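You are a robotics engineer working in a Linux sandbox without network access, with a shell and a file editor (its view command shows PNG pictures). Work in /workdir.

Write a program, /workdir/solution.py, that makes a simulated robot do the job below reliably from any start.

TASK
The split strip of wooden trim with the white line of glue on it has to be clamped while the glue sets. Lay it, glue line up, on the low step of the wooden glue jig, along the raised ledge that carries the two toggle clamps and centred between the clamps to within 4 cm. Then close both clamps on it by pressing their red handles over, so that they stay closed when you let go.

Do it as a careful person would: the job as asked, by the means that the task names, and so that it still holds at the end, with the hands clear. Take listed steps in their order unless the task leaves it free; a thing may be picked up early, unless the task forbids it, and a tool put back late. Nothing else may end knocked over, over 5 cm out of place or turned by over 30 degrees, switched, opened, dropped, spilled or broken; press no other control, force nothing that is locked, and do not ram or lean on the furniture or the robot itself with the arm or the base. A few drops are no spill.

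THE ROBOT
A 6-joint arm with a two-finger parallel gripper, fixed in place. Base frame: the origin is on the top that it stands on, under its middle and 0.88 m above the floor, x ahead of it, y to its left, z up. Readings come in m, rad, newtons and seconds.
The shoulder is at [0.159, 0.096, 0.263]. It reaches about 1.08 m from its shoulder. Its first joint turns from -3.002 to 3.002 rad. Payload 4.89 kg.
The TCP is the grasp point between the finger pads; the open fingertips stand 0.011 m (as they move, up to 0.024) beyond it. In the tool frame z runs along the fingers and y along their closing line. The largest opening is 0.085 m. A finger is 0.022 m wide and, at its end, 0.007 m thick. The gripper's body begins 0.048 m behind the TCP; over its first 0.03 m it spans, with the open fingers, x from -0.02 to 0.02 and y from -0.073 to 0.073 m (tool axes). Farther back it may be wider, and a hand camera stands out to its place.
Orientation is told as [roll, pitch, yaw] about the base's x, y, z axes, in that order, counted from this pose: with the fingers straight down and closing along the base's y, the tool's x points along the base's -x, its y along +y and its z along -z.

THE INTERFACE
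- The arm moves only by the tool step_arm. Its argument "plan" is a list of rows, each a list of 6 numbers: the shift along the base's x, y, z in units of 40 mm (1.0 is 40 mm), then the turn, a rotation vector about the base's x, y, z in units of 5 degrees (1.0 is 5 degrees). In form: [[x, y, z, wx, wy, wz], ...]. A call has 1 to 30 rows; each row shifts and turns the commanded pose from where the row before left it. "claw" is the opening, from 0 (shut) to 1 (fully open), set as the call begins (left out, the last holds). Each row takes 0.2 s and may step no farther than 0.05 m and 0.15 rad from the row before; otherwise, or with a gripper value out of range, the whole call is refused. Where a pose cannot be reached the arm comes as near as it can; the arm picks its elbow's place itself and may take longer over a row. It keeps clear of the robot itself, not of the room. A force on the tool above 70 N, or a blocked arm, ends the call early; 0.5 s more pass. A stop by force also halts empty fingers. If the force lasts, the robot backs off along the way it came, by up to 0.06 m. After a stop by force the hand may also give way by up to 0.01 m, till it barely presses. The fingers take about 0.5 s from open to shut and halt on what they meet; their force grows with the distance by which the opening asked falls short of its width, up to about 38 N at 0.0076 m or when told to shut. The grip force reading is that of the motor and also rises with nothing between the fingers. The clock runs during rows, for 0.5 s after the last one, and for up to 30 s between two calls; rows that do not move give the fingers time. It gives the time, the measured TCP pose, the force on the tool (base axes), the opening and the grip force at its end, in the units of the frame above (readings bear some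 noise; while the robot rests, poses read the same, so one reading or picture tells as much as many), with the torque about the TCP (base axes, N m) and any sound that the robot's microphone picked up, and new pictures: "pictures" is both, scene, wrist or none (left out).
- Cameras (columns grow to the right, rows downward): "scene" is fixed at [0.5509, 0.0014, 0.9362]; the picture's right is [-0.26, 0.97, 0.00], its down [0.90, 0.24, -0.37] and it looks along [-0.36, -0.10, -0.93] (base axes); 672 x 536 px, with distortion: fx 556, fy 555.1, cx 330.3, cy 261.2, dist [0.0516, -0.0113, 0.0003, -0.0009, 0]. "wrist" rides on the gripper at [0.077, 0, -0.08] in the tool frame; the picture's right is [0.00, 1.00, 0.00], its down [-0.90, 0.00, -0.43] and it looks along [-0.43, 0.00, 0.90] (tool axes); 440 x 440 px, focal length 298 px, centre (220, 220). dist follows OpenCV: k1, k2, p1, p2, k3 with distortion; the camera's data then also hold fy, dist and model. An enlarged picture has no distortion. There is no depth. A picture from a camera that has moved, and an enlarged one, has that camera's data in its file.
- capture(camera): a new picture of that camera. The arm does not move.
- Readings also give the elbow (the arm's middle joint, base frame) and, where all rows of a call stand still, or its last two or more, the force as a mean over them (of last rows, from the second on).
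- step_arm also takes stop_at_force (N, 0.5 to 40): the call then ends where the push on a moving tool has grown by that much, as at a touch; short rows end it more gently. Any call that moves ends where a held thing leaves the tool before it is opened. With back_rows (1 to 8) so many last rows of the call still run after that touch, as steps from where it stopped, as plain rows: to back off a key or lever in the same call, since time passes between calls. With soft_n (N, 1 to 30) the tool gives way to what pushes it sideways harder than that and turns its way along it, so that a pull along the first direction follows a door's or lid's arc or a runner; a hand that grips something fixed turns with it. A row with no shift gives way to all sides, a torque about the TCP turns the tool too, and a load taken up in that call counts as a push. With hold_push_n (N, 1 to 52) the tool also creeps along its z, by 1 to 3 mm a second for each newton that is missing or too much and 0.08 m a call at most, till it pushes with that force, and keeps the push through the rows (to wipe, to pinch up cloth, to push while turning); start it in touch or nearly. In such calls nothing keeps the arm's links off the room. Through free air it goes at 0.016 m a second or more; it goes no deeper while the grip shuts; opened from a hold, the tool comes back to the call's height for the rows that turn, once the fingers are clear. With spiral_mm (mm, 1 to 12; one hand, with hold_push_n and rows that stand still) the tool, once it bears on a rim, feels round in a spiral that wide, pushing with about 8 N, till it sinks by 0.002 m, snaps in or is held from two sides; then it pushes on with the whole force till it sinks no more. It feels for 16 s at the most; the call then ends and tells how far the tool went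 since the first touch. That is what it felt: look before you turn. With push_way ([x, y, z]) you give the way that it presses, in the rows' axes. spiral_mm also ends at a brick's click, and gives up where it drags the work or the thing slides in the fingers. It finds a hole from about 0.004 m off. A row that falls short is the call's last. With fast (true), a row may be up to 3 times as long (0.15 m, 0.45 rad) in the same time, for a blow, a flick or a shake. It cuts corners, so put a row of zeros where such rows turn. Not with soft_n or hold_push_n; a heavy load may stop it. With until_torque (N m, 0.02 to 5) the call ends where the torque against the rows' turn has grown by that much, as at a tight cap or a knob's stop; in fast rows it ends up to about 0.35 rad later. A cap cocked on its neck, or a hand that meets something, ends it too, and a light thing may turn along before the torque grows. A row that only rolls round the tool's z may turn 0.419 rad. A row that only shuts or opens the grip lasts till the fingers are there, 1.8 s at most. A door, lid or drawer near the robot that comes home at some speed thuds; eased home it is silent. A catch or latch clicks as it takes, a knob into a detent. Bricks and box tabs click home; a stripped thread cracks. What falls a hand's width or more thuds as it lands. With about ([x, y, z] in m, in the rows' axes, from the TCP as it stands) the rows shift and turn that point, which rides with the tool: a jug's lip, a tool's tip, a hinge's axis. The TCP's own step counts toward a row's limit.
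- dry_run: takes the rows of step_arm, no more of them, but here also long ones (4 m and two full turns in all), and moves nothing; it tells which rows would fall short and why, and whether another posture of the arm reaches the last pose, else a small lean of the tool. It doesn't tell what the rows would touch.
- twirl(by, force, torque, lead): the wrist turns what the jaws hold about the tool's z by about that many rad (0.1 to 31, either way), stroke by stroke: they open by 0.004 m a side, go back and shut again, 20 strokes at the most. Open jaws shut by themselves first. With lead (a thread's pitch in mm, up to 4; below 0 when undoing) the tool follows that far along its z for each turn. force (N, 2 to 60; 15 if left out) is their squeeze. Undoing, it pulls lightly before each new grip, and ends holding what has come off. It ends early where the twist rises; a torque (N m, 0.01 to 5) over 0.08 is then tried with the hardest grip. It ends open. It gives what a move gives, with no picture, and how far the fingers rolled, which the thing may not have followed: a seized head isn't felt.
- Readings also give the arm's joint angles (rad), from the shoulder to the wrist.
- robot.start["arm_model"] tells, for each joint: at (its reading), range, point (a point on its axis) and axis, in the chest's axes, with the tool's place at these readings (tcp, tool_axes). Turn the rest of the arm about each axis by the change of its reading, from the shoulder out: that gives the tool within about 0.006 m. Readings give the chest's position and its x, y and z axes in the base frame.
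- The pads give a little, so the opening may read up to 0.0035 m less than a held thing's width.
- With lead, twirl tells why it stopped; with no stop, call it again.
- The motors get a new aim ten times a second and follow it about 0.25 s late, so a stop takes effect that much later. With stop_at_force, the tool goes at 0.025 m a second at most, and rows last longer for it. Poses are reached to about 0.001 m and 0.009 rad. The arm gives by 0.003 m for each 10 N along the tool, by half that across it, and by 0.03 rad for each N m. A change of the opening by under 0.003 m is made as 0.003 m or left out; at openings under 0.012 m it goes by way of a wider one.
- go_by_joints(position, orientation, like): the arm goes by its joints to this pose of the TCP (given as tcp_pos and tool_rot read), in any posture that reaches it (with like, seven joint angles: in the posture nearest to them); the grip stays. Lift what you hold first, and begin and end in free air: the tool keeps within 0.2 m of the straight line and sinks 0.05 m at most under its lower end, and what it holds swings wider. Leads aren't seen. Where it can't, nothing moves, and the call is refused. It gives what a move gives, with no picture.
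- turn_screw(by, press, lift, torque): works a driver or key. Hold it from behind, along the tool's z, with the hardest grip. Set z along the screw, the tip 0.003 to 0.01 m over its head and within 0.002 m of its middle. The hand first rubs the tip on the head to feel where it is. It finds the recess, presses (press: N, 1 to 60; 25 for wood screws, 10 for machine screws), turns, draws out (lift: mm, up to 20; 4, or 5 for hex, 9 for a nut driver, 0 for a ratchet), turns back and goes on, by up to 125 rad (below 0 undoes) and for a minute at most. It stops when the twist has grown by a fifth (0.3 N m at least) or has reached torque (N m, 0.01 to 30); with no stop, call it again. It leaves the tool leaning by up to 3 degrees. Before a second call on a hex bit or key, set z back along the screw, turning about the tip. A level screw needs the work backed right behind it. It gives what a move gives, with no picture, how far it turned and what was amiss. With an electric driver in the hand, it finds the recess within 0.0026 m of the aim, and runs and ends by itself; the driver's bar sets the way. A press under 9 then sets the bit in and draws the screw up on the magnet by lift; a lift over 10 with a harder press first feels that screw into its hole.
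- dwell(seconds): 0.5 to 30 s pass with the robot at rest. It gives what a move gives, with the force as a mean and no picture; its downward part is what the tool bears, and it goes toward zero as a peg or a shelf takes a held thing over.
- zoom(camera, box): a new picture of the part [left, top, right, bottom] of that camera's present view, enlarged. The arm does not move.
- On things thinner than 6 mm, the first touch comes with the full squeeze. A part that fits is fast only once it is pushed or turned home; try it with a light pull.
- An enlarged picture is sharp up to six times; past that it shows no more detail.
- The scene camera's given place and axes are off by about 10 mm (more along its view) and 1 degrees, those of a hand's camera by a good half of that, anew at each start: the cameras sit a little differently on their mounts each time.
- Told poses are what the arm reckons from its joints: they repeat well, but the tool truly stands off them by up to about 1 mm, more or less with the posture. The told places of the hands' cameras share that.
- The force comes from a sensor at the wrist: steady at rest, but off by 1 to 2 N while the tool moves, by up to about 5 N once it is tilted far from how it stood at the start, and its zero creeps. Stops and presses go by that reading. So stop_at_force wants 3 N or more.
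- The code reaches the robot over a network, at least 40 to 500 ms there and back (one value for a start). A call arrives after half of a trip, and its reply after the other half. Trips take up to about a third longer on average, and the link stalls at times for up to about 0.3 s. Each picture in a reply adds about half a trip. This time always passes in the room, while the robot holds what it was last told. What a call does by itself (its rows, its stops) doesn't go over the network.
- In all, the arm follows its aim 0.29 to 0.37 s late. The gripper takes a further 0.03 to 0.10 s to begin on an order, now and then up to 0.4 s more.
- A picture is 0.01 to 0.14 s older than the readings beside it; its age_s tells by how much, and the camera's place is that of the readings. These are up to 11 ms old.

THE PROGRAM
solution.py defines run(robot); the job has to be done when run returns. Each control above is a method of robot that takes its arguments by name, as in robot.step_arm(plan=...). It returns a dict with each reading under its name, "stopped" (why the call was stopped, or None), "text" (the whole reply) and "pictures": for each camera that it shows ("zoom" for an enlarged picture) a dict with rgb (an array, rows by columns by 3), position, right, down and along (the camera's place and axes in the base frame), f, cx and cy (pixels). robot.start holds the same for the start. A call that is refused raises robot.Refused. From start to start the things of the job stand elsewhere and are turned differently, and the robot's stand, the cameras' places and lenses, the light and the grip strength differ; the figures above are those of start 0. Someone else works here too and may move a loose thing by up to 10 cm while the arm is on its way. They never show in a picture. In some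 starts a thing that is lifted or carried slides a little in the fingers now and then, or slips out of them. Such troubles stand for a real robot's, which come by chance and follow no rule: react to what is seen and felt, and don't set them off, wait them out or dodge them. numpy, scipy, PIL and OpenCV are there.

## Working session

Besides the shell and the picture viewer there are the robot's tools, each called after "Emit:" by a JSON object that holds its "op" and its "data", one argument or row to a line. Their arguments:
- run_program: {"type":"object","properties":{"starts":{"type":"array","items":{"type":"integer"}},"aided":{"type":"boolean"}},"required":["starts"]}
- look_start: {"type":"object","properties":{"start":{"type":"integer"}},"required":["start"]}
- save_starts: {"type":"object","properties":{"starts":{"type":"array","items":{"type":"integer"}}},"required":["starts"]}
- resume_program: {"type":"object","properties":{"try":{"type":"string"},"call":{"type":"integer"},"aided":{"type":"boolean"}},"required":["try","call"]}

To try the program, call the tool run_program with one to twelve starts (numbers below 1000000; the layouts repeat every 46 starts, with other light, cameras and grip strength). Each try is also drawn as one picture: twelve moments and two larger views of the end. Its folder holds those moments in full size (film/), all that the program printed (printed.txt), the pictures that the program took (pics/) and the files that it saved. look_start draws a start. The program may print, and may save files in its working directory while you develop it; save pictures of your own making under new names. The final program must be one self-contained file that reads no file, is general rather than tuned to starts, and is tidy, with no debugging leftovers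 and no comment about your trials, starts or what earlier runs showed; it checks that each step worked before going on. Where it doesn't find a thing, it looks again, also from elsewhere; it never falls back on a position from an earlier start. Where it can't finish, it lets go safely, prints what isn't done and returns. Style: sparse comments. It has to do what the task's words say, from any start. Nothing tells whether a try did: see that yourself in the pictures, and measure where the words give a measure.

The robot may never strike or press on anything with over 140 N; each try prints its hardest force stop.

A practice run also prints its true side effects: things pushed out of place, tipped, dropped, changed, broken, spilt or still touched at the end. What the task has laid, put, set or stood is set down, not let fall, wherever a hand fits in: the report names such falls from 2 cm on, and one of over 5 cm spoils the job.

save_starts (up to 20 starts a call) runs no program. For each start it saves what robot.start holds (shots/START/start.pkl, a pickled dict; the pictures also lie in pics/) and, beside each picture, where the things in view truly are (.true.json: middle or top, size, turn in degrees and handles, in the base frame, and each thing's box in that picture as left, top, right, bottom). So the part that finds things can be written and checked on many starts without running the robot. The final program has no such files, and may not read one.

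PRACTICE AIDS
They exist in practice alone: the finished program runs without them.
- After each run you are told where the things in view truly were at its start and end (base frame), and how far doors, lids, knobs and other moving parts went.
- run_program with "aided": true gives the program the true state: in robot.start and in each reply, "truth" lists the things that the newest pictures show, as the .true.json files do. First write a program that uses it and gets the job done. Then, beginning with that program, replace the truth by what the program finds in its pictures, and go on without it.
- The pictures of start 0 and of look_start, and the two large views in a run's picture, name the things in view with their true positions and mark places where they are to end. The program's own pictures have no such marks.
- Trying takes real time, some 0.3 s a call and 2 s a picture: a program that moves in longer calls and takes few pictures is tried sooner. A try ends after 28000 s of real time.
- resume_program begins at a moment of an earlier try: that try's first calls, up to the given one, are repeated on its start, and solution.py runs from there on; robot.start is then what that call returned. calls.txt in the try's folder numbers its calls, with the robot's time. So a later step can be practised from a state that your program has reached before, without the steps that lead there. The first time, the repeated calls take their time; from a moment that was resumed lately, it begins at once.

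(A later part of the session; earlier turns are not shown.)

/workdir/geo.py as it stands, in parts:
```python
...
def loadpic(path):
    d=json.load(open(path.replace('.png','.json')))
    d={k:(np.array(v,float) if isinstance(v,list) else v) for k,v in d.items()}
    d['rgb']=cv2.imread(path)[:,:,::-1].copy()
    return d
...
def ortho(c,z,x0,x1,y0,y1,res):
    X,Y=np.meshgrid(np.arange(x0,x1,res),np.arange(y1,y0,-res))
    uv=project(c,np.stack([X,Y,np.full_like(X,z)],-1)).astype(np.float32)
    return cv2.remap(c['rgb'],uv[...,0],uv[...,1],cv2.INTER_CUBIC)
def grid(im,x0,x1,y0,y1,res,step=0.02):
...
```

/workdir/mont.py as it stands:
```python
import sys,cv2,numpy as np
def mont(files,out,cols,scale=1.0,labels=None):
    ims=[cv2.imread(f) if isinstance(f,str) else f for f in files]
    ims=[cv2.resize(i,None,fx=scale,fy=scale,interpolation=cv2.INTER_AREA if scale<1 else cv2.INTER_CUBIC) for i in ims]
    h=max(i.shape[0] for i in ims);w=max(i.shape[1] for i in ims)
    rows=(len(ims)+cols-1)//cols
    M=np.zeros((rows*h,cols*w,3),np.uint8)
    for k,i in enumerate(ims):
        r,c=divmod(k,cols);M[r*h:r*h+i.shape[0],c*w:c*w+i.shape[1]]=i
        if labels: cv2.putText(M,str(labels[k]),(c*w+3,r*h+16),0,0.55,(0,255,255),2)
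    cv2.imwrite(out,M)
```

```bash
cd /workdir; cat > solution.py <<'E'
import numpy as np, pickle
from scipy.spatial.transform import Rotation as Rot
R0=np.diag([-1.,1,-1])
def rot(r): return Rot.from_euler('xyz',r).as_matrix()@R0
def tool(yaw,pitch=0,roll=0): return Rot.from_euler('ZYX',[yaw,pitch,roll]).as_matrix()@R0
class A:
    def __init__(s,robot): s.r=robot; s.last=robot.start
    def rows(s,p,R,st=0.035,p0=None,Ra=None):
        if p0 is None: p0=np.array(s.last['tcp_pos']);Ra=rot(s.last['tool_rot'])
        d=np.array(p)-p0; w=Rot.from_matrix(R@Ra.T).as_rotvec()
        n=int(max(1,np.ceil(np.linalg.norm(d)/st),np.ceil(np.linalg.norm(w)/0.12)))
        row=list(d/n/0.04)+list(np.degrees(w)/n/5)
        return [row]*n
    def do(s,rows,pictures='none',say=False,**kw):
        s.last=s.r.step_arm(plan=rows,pictures=pictures,**kw)
        l=s.last
        if say: print(say,l['tcp_pos'],l['ft_force'],l['moment'],l['finger_gap'],l['finger_force'],l['stopped'],[x for x in l if x not in s.r.start and 'joints' not in x],l.get('sound'))
        return s.last
    def go(s,p,R,st=0.035,**kw): return s.do(s.rows(p,R,st),**kw)
def run(robot):
    a=A(robot)
    T={t['name']:t for t in robot.start['truth']}
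    tr=T['split pine trim'];bed=T['glue jig bed']
    jy=np.radians(bed['yaw']+180); J=np.array(bed['top']);J[2]=0
    U=np.array([np.cos(jy),np.sin(jy),0]);V=np.array([-U[1],U[0],0]);Z=np.array([0,0,1.])
    ty=(np.radians(tr['yaw'])-jy+np.pi/2)%np.pi-np.pi/2+jy
    c=np.array(tr['centre']);c[2]=0
    p=np.radians(10)
    R=tool(ty,p)
    def tcp(tip,R,l=0.0225): return tip-l*R[:,2]
    a.go(c+0.3*Z,R,claw=0.7)
    a.go(tcp(c+0.05*Z,R),R,pictures='wrist')
    a.go(tcp(c+0.008*Z,R),R,st=0.005,stop_at_force=6,say='down')
    a.do([[0]*6],claw=0,say='grip')
    a.go(tcp(c+0.04*Z,R),R,st=0.01,say='lift',pictures='wrist')
    R=tool(jy,p)
    a.go(tcp(J+0.007*V+0.04*Z,R),R,st=0.02,say='over',pictures='wrist')
    a.go(tcp(J+0.007*V+0.02*Z,R),R,st=0.002,stop_at_force=4,say='set')
    a.do([[0]*6],claw=0.05/0.085,say='open')
    a.go(tcp(J+0.007*V+0.25*Z,R),R,say='up',pictures='both')
    for u in (0.09,-0.09):
        R=tool(jy,np.radians(15),np.radians(25))
        def tip(th):
            th=np.radians(th);d=np.sin(th)*V+np.cos(th)*Z;n=np.cos(th)*V-np.sin(th)*Z
            return J+u*U-0.08*V+0.066*Z+0.128*d-0.008*n-0.0065*R[:,1]
        P=lambda th: tcp(tip(th),R,0.024)
        s=P(-39)
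        a.go([s[0],s[1],0.26],R,claw=0)
        a.go(s,R,say='start',pictures='wrist')
        ths=[-39,-30,-20,-10,0,10,15,20,25,30,34,38,42,45,48,51,54]
        for t0,t1 in zip(ths,ths[1:]):
            a.do(a.rows(P(t1),R,0.006,P(t0),R),say=f'{t1} {np.round(P(t1),4)}')
        a.do(a.rows(P(54)+0.1*Z-0.03*V,R,0.02,P(54),R),say='off',pictures='both')
        print([(t['name'],t.get('now')) for t in a.last['truth']])
E
```

```text
(no output)
```

Emit:
{"op": "run_program", "data": {
  "starts": [0],
  "aided": true
}}

```text
start 0: the program ran to its end; ended at 69 s after 47 calls; force stops 0; side effects: none; picture: runs/008_start0/film.png
truly, at the start (base frame, m): split pine trim middle [0.389, 0.105, 0.011], turned 180.0 degrees; glue jig bed top [0.38, -0.065, 0.018], turned -180.0 degrees; left toggle clamp middle [0.47, -0.187, 0.143], turned to -80.0 degrees (shut -80.0, open 0.0); right toggle clamp middle [0.29, -0.187, 0.143], turned to -80.0 degrees (shut -80.0, open 0.0); left toggle clamp rubber pad middle [0.47, -0.096, 0.128], slid to -0.0 (shut 0.0, open 0.007); left toggle clamp arm middle [0.47, -0.129, 0.107], turned to -69.4 degrees (shut -75.0, open 4.0); right toggle clamp rubber pad middle [0.29, -0.096, 0.128], slid to -0.0 (shut 0.0, open 0.007); right toggle clamp arm middle [0.29, -0.129, 0.107], turned to -69.4 degrees (shut -75.0, open 4.0); sanding block middle [0.594, 0.07, 0.015], turned 90.0 degrees
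truly, at the end (base frame, m): split pine trim middle [0.38, -0.059, 0.029], turned 180.0 degrees; glue jig bed top [0.38, -0.065, 0.018], turned -180.0 degrees; left toggle clamp middle [0.47, -0.076, 0.121], turned to 0.0 degrees (shut -80.0, open 0.0); right toggle clamp middle [0.29, -0.076, 0.121], turned to 0.0 degrees (shut -80.0, open 0.0); right toggle clamp arm middle [0.29, -0.101, 0.066], turned to -0.0 degrees (shut -75.0, open 4.0); right toggle clamp rubber pad middle [0.29, -0.07, 0.045], slid to 0.0025 (shut 0.0, open 0.007); left toggle clamp arm middle [0.47, -0.101, 0.066], turned to -0.0 degrees (shut -75.0, open 4.0); left toggle clamp rubber pad middle [0.47, -0.07, 0.045], slid to 0.0026 (shut 0.0, open 0.007); brass hinges drawer middle [0.327, -0.022, -0.133], slid to 0.0 (shut 0.0, open 0.38); sanding block middle [0.594, 0.07, 0.015], turned 90.0 degrees
truly, parts that move: left toggle clamp turns from -80 (shut) to 0 (open) degrees: -80 at the start, -80 to 0 on the way, 0 at the end; right toggle clamp turns from -80 (shut) to 0 (open) degrees: -80 at the start, -80 to 0 on the way, 0 at the end; left toggle clamp rubber pad slides from 0 (shut) to 7 (open) mm: -0 at the start, -0 to 3.4 on the way, 2.6 at the end; left toggle clamp arm turns from -75 (shut) to 4 (open) degrees: -69.4 at the start, -69.4 to 0.6 on the way, -0 at the end; right toggle clamp rubber pad slides from 0 (shut) to 7 (open) mm: -0 at the start, -0 to 3.3 on the way, 2.5 at the end; right toggle clamp arm turns from -75 (shut) to 4 (open) degrees: -69.4 at the start, -69.4 to 0.6 on the way, -0 at the end; brass hinges drawer slides from 0 (shut) to 380 (open) mm: 0 at the start, 0 to 0 on the way, 0 at the end
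-0.0), ('left toggle clamp rubber pad', 0.0026), ('right toggle clamp rubber pad', -0.0), ('right toggle clamp arm', -69.4), ('sanding block', None), ('brass hinges drawer', 0.0)]
start [0.295, -0.2479, 0.1784] [0.8, 0.9, 2.0] [-0.24, 0.02, 0.09] 0.0 28.9 None [] None
-30 [ 0.2949 -0.232   0.1912] [0.295, -0.2317, 0.1908] [0.1, -0.7, 1.2] [-0.13, 0.0, 0.06] 0.0 28.5 None [] None
-20 [ 0.2949 -0.2123  0.2019] [0.2949, -0.2123, 0.2012] [0.4, -0.9, 0.8] [-0.09, -0.01, 0.04] 0.0 28.8 None [] None
-10 [ 0.2949 -0.1911  0.209 ] [0.295, -0.1912, 0.2093] [0.8, -0.9, 1.9] [-0.08, -0.02, 0.03] 0.0 29.1 None [] None
0 [ 0.2949 -0.169   0.2124] [0.2951, -0.1687, 0.2121] [0.3, -0.3, 1.6] [-0.21, 0.0, 0.07] 0.0 28.9 None [] None
10 [ 0.2949 -0.1467  0.2118] [0.2955, -0.1463, 0.212] [0.8, -0.4, 2.5] [-0.2, 0.03, 0.09] 0.0 28.6 None [] None
15 [ 0.2949 -0.1356  0.2101] [0.2951, -0.1364, 0.2103] [0.4, -0.7, 2.0] [-0.15, -0.08, 0.01] 0.0 28.6 None [] None
20 [ 0.2949 -0.1248  0.2074] [0.2951, -0.1249, 0.2073] [0.0, -0.4, 2.5] [-0.17, -0.03, 0.06] 0.0 28.7 None [] None
25 [ 0.2949 -0.1142  0.2037] [0.2954, -0.1143, 0.2041] [0.3, -0.5, 2.3] [-0.17, -0.01, 0.05] 0.0 28.8 None [] None
30 [ 0.2949 -0.104   0.1992] [0.2949, -0.1044, 0.1995] [1.6, -0.7, 2.5] [-0.19, 0.03, 0.07] 0.0 29.0 None [] None
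34 [ 0.2949 -0.0961  0.1949] [0.2951, -0.0973, 0.1958] [0.2, -4.9, 4.2] [-0.2, 0.02, 0.02] 0.0 28.4 None [] None
38 [ 0.2949 -0.0885  0.1901] [0.2951, -0.0906, 0.1915] [-2.3, -5.8, 5.4] [-0.22, 0.04, 0.06] 0.0 28.6 None [] None
42 [ 0.2949 -0.0813  0.1848] [0.2952, -0.0824, 0.1858] [-1.2, -2.7, 5.9] [-0.17, 0.03, 0.06] 0.0 28.4 None [] None
45 [ 0.2949 -0.0762  0.1805] [0.2948, -0.0766, 0.1806] [0.7, 0.4, 3.1] [-0.21, -0.02, 0.05] 0.0 29.1 None [] None
48 [ 0.2949 -0.0713  0.176 ] [0.2955, -0.071, 0.1763] [0.2, 0.2, 2.1] [-0.15, -0.07, 0.02] 0.0 29.0 None [] None
51 [ 0.2949 -0.0666  0.1711] [0.2951, -0.0662, 0.1711] [1.2, 0.3, 2.3] [-0.15, 0.06, 0.08] 0.0 29.0 None [] None
54 [ 0.2949 -0.0622  0.1661] [0.2948, -0.0653, 0.1695] [-3.5, -5.9, 14.2] [-0.14, 0.08, 0.07] 0.0 28.6 None [] None
off [0.2953, -0.0924, 0.2661] [0.2, 0.6, 1.7] [-0.18, -0.06, 0.03] 0.0 28.5 None [] None
[('split pine trim', None), ('glue jig bed', None), ('left toggle clamp', 0.0), ('right toggle clamp', 0.0), ('right toggle clamp arm', -0.0), ('right toggle clamp rubber pad', 0.0025), ('left toggle clamp arm', -0.0), ('left toggle clamp rubber pad', 0.0026), ('brass hinges drawer', 0.0), ('sanding block', None)]
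```

```bash
cd /workdir; head -26 runs/008_start0/printed.txt | cut -c1-200; python3 -c "
from mont import *
import glob
f=sorted(glob.glob('runs/008_start0/pics/*wrist.png'));print(f)
mont(f[1:],'/tmp/a.png',4,1)"
```

```text
down [0.3929, 0.1049, 0.0303] [-0.4, 0.4, 0.6] [-0.06, -0.07, 0.01] 0.0593 0.1 None [] None
grip [0.393, 0.1049, 0.0305] [0.2, 0.6, 1.0] [-0.08, 0.19, -0.02] 0.0441 37.7 None ['mean force'] None
lift [0.3924, 0.1049, 0.0615] [0.2, 0.0, -0.7] [-0.01, 0.0, -0.02] 0.0441 37.5 None [] None
over [0.3847, -0.0584, 0.0633] [0.3, 1.0, -0.5] [-0.13, 0.03, 0.02] 0.0441 37.4 None [] None
set [0.3838, -0.0585, 0.0487] [-0.5, 0.6, 3.6] [0.0, 0.16, -0.07] 0.0441 37.7 stopped in row 10: the force on the tool changed by as much as was asked; the commanded pose now lies on the row's line, a
open [0.3839, -0.0585, 0.0486] [-0.2, -0.2, 0.3] [0.02, -0.04, -0.02] 0.0505 0.1 None ['mean force'] None
up [0.3837, -0.0574, 0.2725] [0.3, 0.3, -0.4] [-0.05, 0.06, 0.01] 0.0505 0.0 None [] None
start [0.4749, -0.2475, 0.1788] [0.8, 0.3, 2.4] [-0.19, 0.0, 0.06] 0.0 28.7 None [] None
-30 [ 0.4749 -0.232   0.1912] [0.4745, -0.2325, 0.1908] [0.5, -0.4, 0.5] [-0.13, 0.01, 0.04] 0.0 28.6 None [] None
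-20 [ 0.4749 -0.2123  0.2019] [0.4746, -0.2128, 0.2016] [-0.2, -0.5, 0.8] [-0.13, -0.04, 0.03] 0.0 28.8 None [] None
-10 [ 0.4749 -0.1911  0.209 ] [0.4742, -0.1917, 0.2092] [1.2, -1.0, 1.3] [-0.07, 0.01, 0.03] 0.0 28.1 None [] None
0 [ 0.4749 -0.169   0.2124] [0.4744, -0.1694, 0.2119] [0.2, -0.9, 1.3] [-0.11, -0.01, 0.04] 0.0 28.4 None [] None
10 [ 0.4749 -0.1467  0.2118] [0.4745, -0.1471, 0.2119] [0.5, -0.9, 1.7] [-0.07, 0.04, 0.04] 0.0 29.2 None [] None
15 [ 0.4749 -0.1356  0.2101] [0.4748, -0.1358, 0.2101] [0.8, -0.3, 2.3] [-0.14, 0.0, 0.05] 0.0 28.7 None [] None
20 [ 0.4749 -0.1248  0.2074] [0.4748, -0.1255, 0.2072] [0.6, -0.5, 1.5] [-0.17, -0.01, 0.03] 0.0 28.8 None [] None
25 [ 0.4749 -0.1142  0.2037] [0.4748, -0.1147, 0.2042] [0.4, -0.9, 1.8] [-0.14, -0.03, 0.03] 0.0 28.8 None [] None
30 [ 0.4749 -0.104   0.1992] [0.4751, -0.1046, 0.1994] [0.0, -0.5, 2.3] [-0.17, 0.0, 0.04] 0.0 28.6 None [] None
34 [ 0.4749 -0.0961  0.1949] [0.4748, -0.0983, 0.1961] [1.8, -4.2, 3.0] [-0.3, 0.01, 0.03] 0.0 28.9 None [] None
38 [ 0.4749 -0.0885  0.1901] [0.4746, -0.0907, 0.1916] [-1.8, -5.2, 5.8] [-0.2, -0.04, 0.0] 0.0 29.0 None [] None
42 [ 0.4749 -0.0813  0.1848] [0.4746, -0.0828, 0.1861] [0.8, -3.4, 5.5] [-0.19, -0.06, 0.0] 0.0 29.1 None [] None
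45 [ 0.4749 -0.0762  0.1805] [0.4747, -0.0768, 0.1808] [0.8, -0.4, 2.2] [-0.04, 0.01, 0.04] 0.0 29.1 None [] None
48 [ 0.4749 -0.0713  0.176 ] [0.4747, -0.0718, 0.1758] [0.7, -0.1, 2.1] [-0.11, 0.01, 0.05] 0.0 29.1 None [] None
51 [ 0.4749 -0.0666  0.1711] [0.4748, -0.067, 0.1707] [0.4, -0.1, 2.7] [-0.14, -0.06, 0.02] 0.0 28.4 None [] None
54 [ 0.4749 -0.0622  0.1661] [0.4744, -0.0656, 0.1695] [-2.6, -8.1, 10.9] [-0.21, 0.0, 0.03] 0.0 28.6 None [] None
off [0.4748, -0.0923, 0.2666] [0.4, 1.1, 0.9] [-0.19, 0.01, 0.06] 0.0 28.7 None [] None
[('split pine trim', None), ('glue jig bed', None), ('left toggle clamp', 0.0), ('right toggle clamp', -80.0), ('left toggle clamp arm', -0.0), ('left toggle clamp rubber pad', 0.0026), ('right toggle
['runs/008_start0/pics/000_wrist.png', 'runs/008_start0/pics/002_wrist.png', 'runs/008_start0/pics/006_wrist.png', 'runs/008_start0/pics/007_wrist.png', 'runs/008_start0/pics/011_wrist.png', 'runs/008_start0/pics/013_wrist.png', 'runs/008_start0/pics/034_wrist.png', 'runs/008_start0/pics/036_wrist.png', 'runs/008_start0/pics/057_wrist.png']
```

View /tmp/a.png

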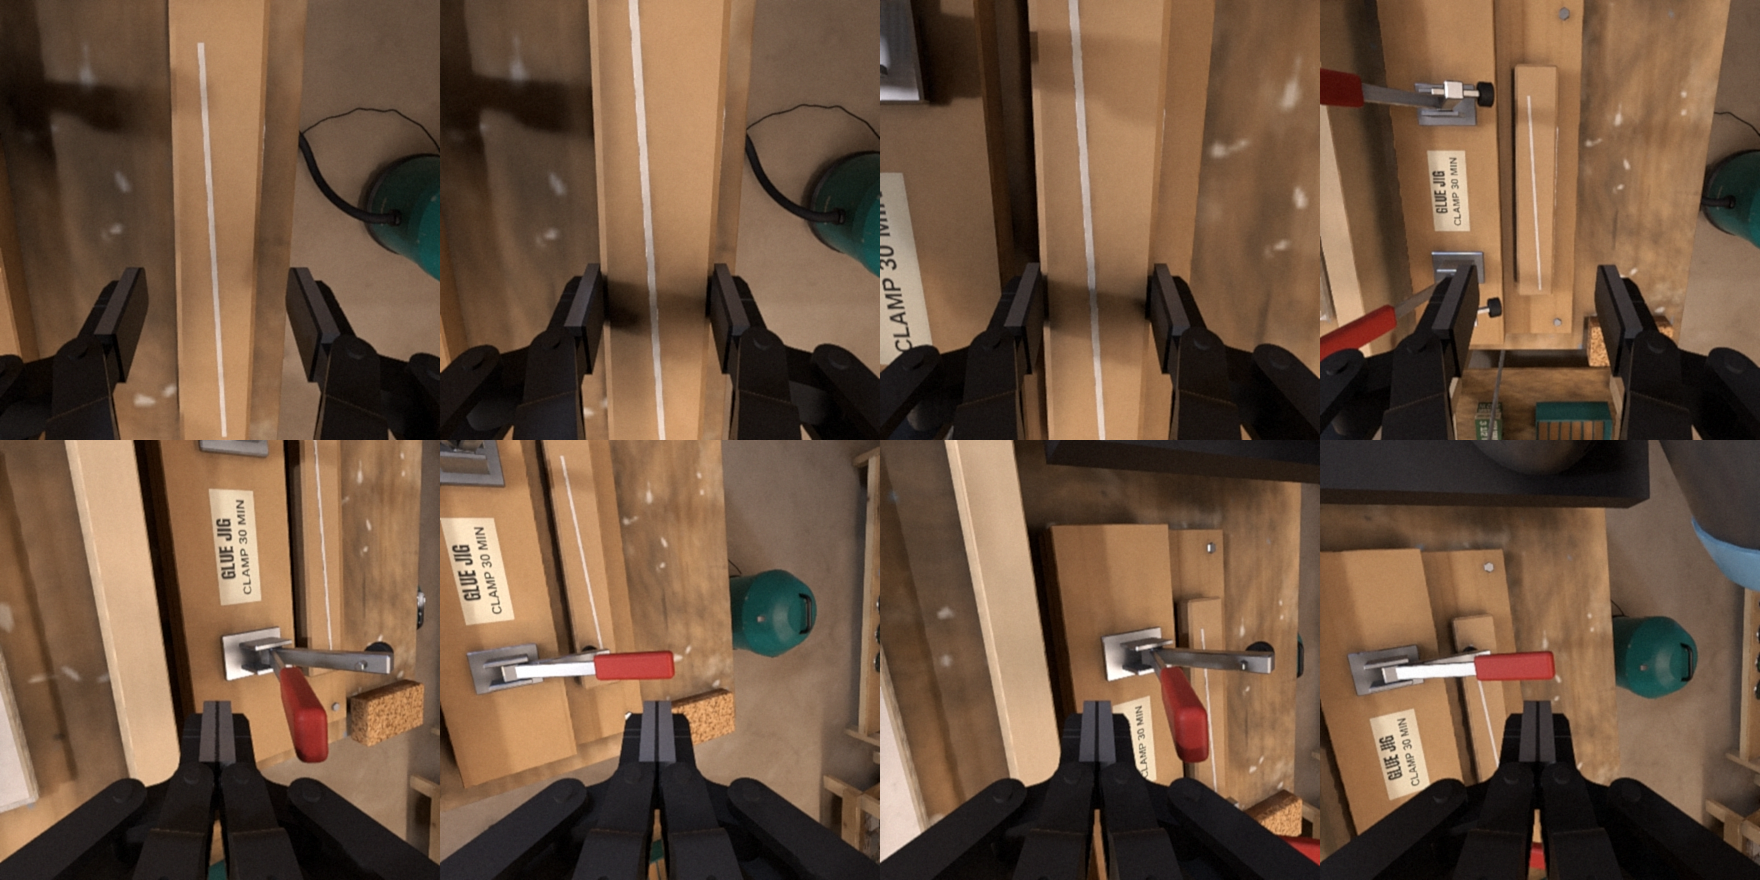

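```bash
cd /workdir; python3 -c "
from geo import *;from mont import *
L=[]
a=(0.0,0.45,-0.25,0.25,0.001)
for s,z in ((11,0.022),(11,0.1),(1,0.022),(1,0.1),(33,0.022),(33,0.1),(13,0.02),(13,0.1)):
    c=loadpic(f'shots/{s}/pics/000_scene.png')
    c['rgb']=(255*(c['rgb']/255.)**0.55).astype(np.uint8)
    L.append(grid(ortho(c,z,*a),*a,step=0.05))
mont(L,'/tmp/a.png',4)"
```

```text
(no output)
```

View /tmp/a.png

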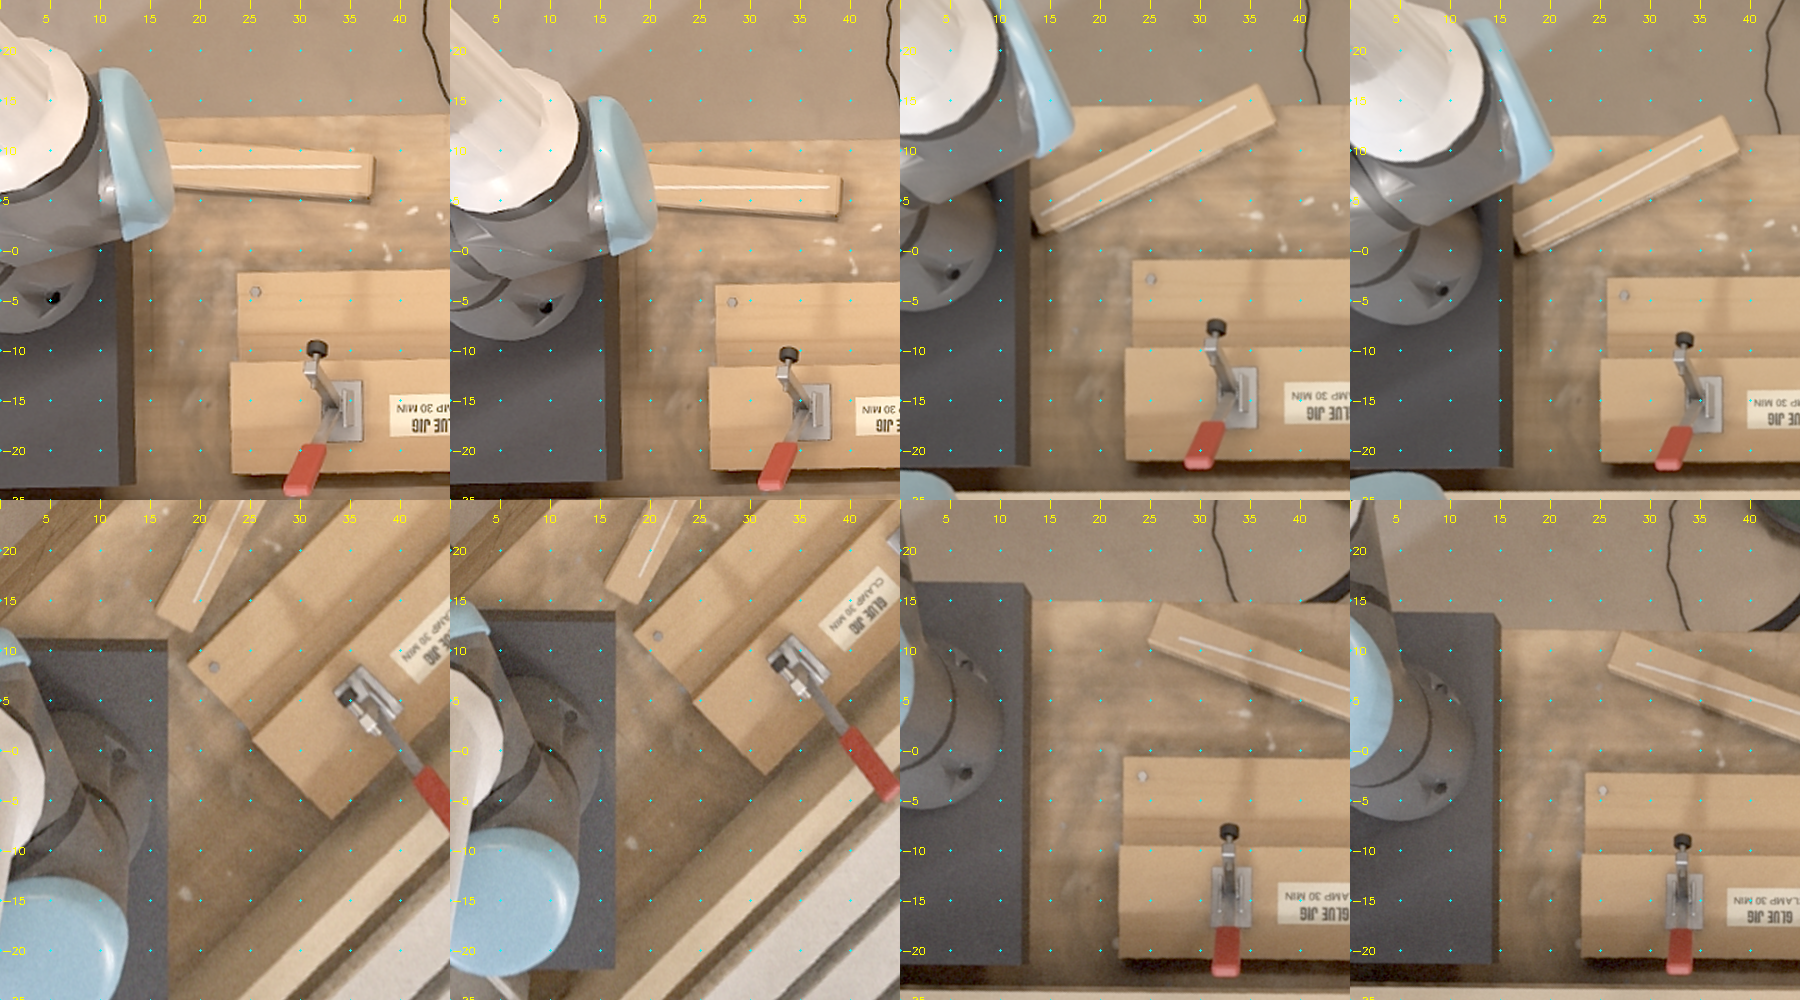

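```bash
cd /workdir; python3 - <<'E'
s=open('solution.py').read()
i=s.index('def run')
s=s[:i]+'''def run(robot):
    a=A(robot)
    T={t['name']:t for t in robot.start['truth']}
    tr=T['split pine trim'];bed=T['glue jig bed']
    jy=np.radians(bed['yaw']+180); J=np.array(bed['top']);J[2]=0
    U=np.array([np.cos(jy),np.sin(jy),0]);V=np.array([-U[1],U[0],0]);Z=np.array([0,0,1.])
    out=[]
    def view(p,R,**kw):
        r=a.go(p,R,pictures='wrist',**kw)
        if 'out of reach' in r['text']: print('short',len(out))
        out.append(r)
    lean=Rot.from_rotvec(V*np.radians(12)).as_matrix()
    view(J+0.0*U-0.04*V+0.29*Z,lean@tool(jy+1.3))
    view(J+0.02*U+0.03*V+0.32*Z,tool(jy,np.radians(18)))
    view(J+0.0*U-0.06*V+0.27*Z,lean@tool(jy-1.3))
    a.go(J+0.03*U+0.04*V+0.27*Z,tool(jy,0.2))
    view(J+0.03*U+0.04*V+0.16*Z,tool(jy,0.15))
    a.go(J+0.03*U+0.06*V+0.24*Z,tool(jy,0.2))
    ty=(np.radians(tr['yaw'])-jy+np.pi/2)%np.pi-np.pi/2+jy
    c=np.array(tr['centre']);c[2]=0
    d=np.array([np.cos(ty),np.sin(ty),0])
    R=tool(ty,np.radians(18))
    view(c+0.05*d+0.21*Z,R,claw=1)
    view(c+0.015*d+0.075*Z,R,claw=0.7)
    pickle.dump(out,open('out.pkl','wb'))
'''
open('solution.py','w').write(s)
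E
```

```text
(no output)
```

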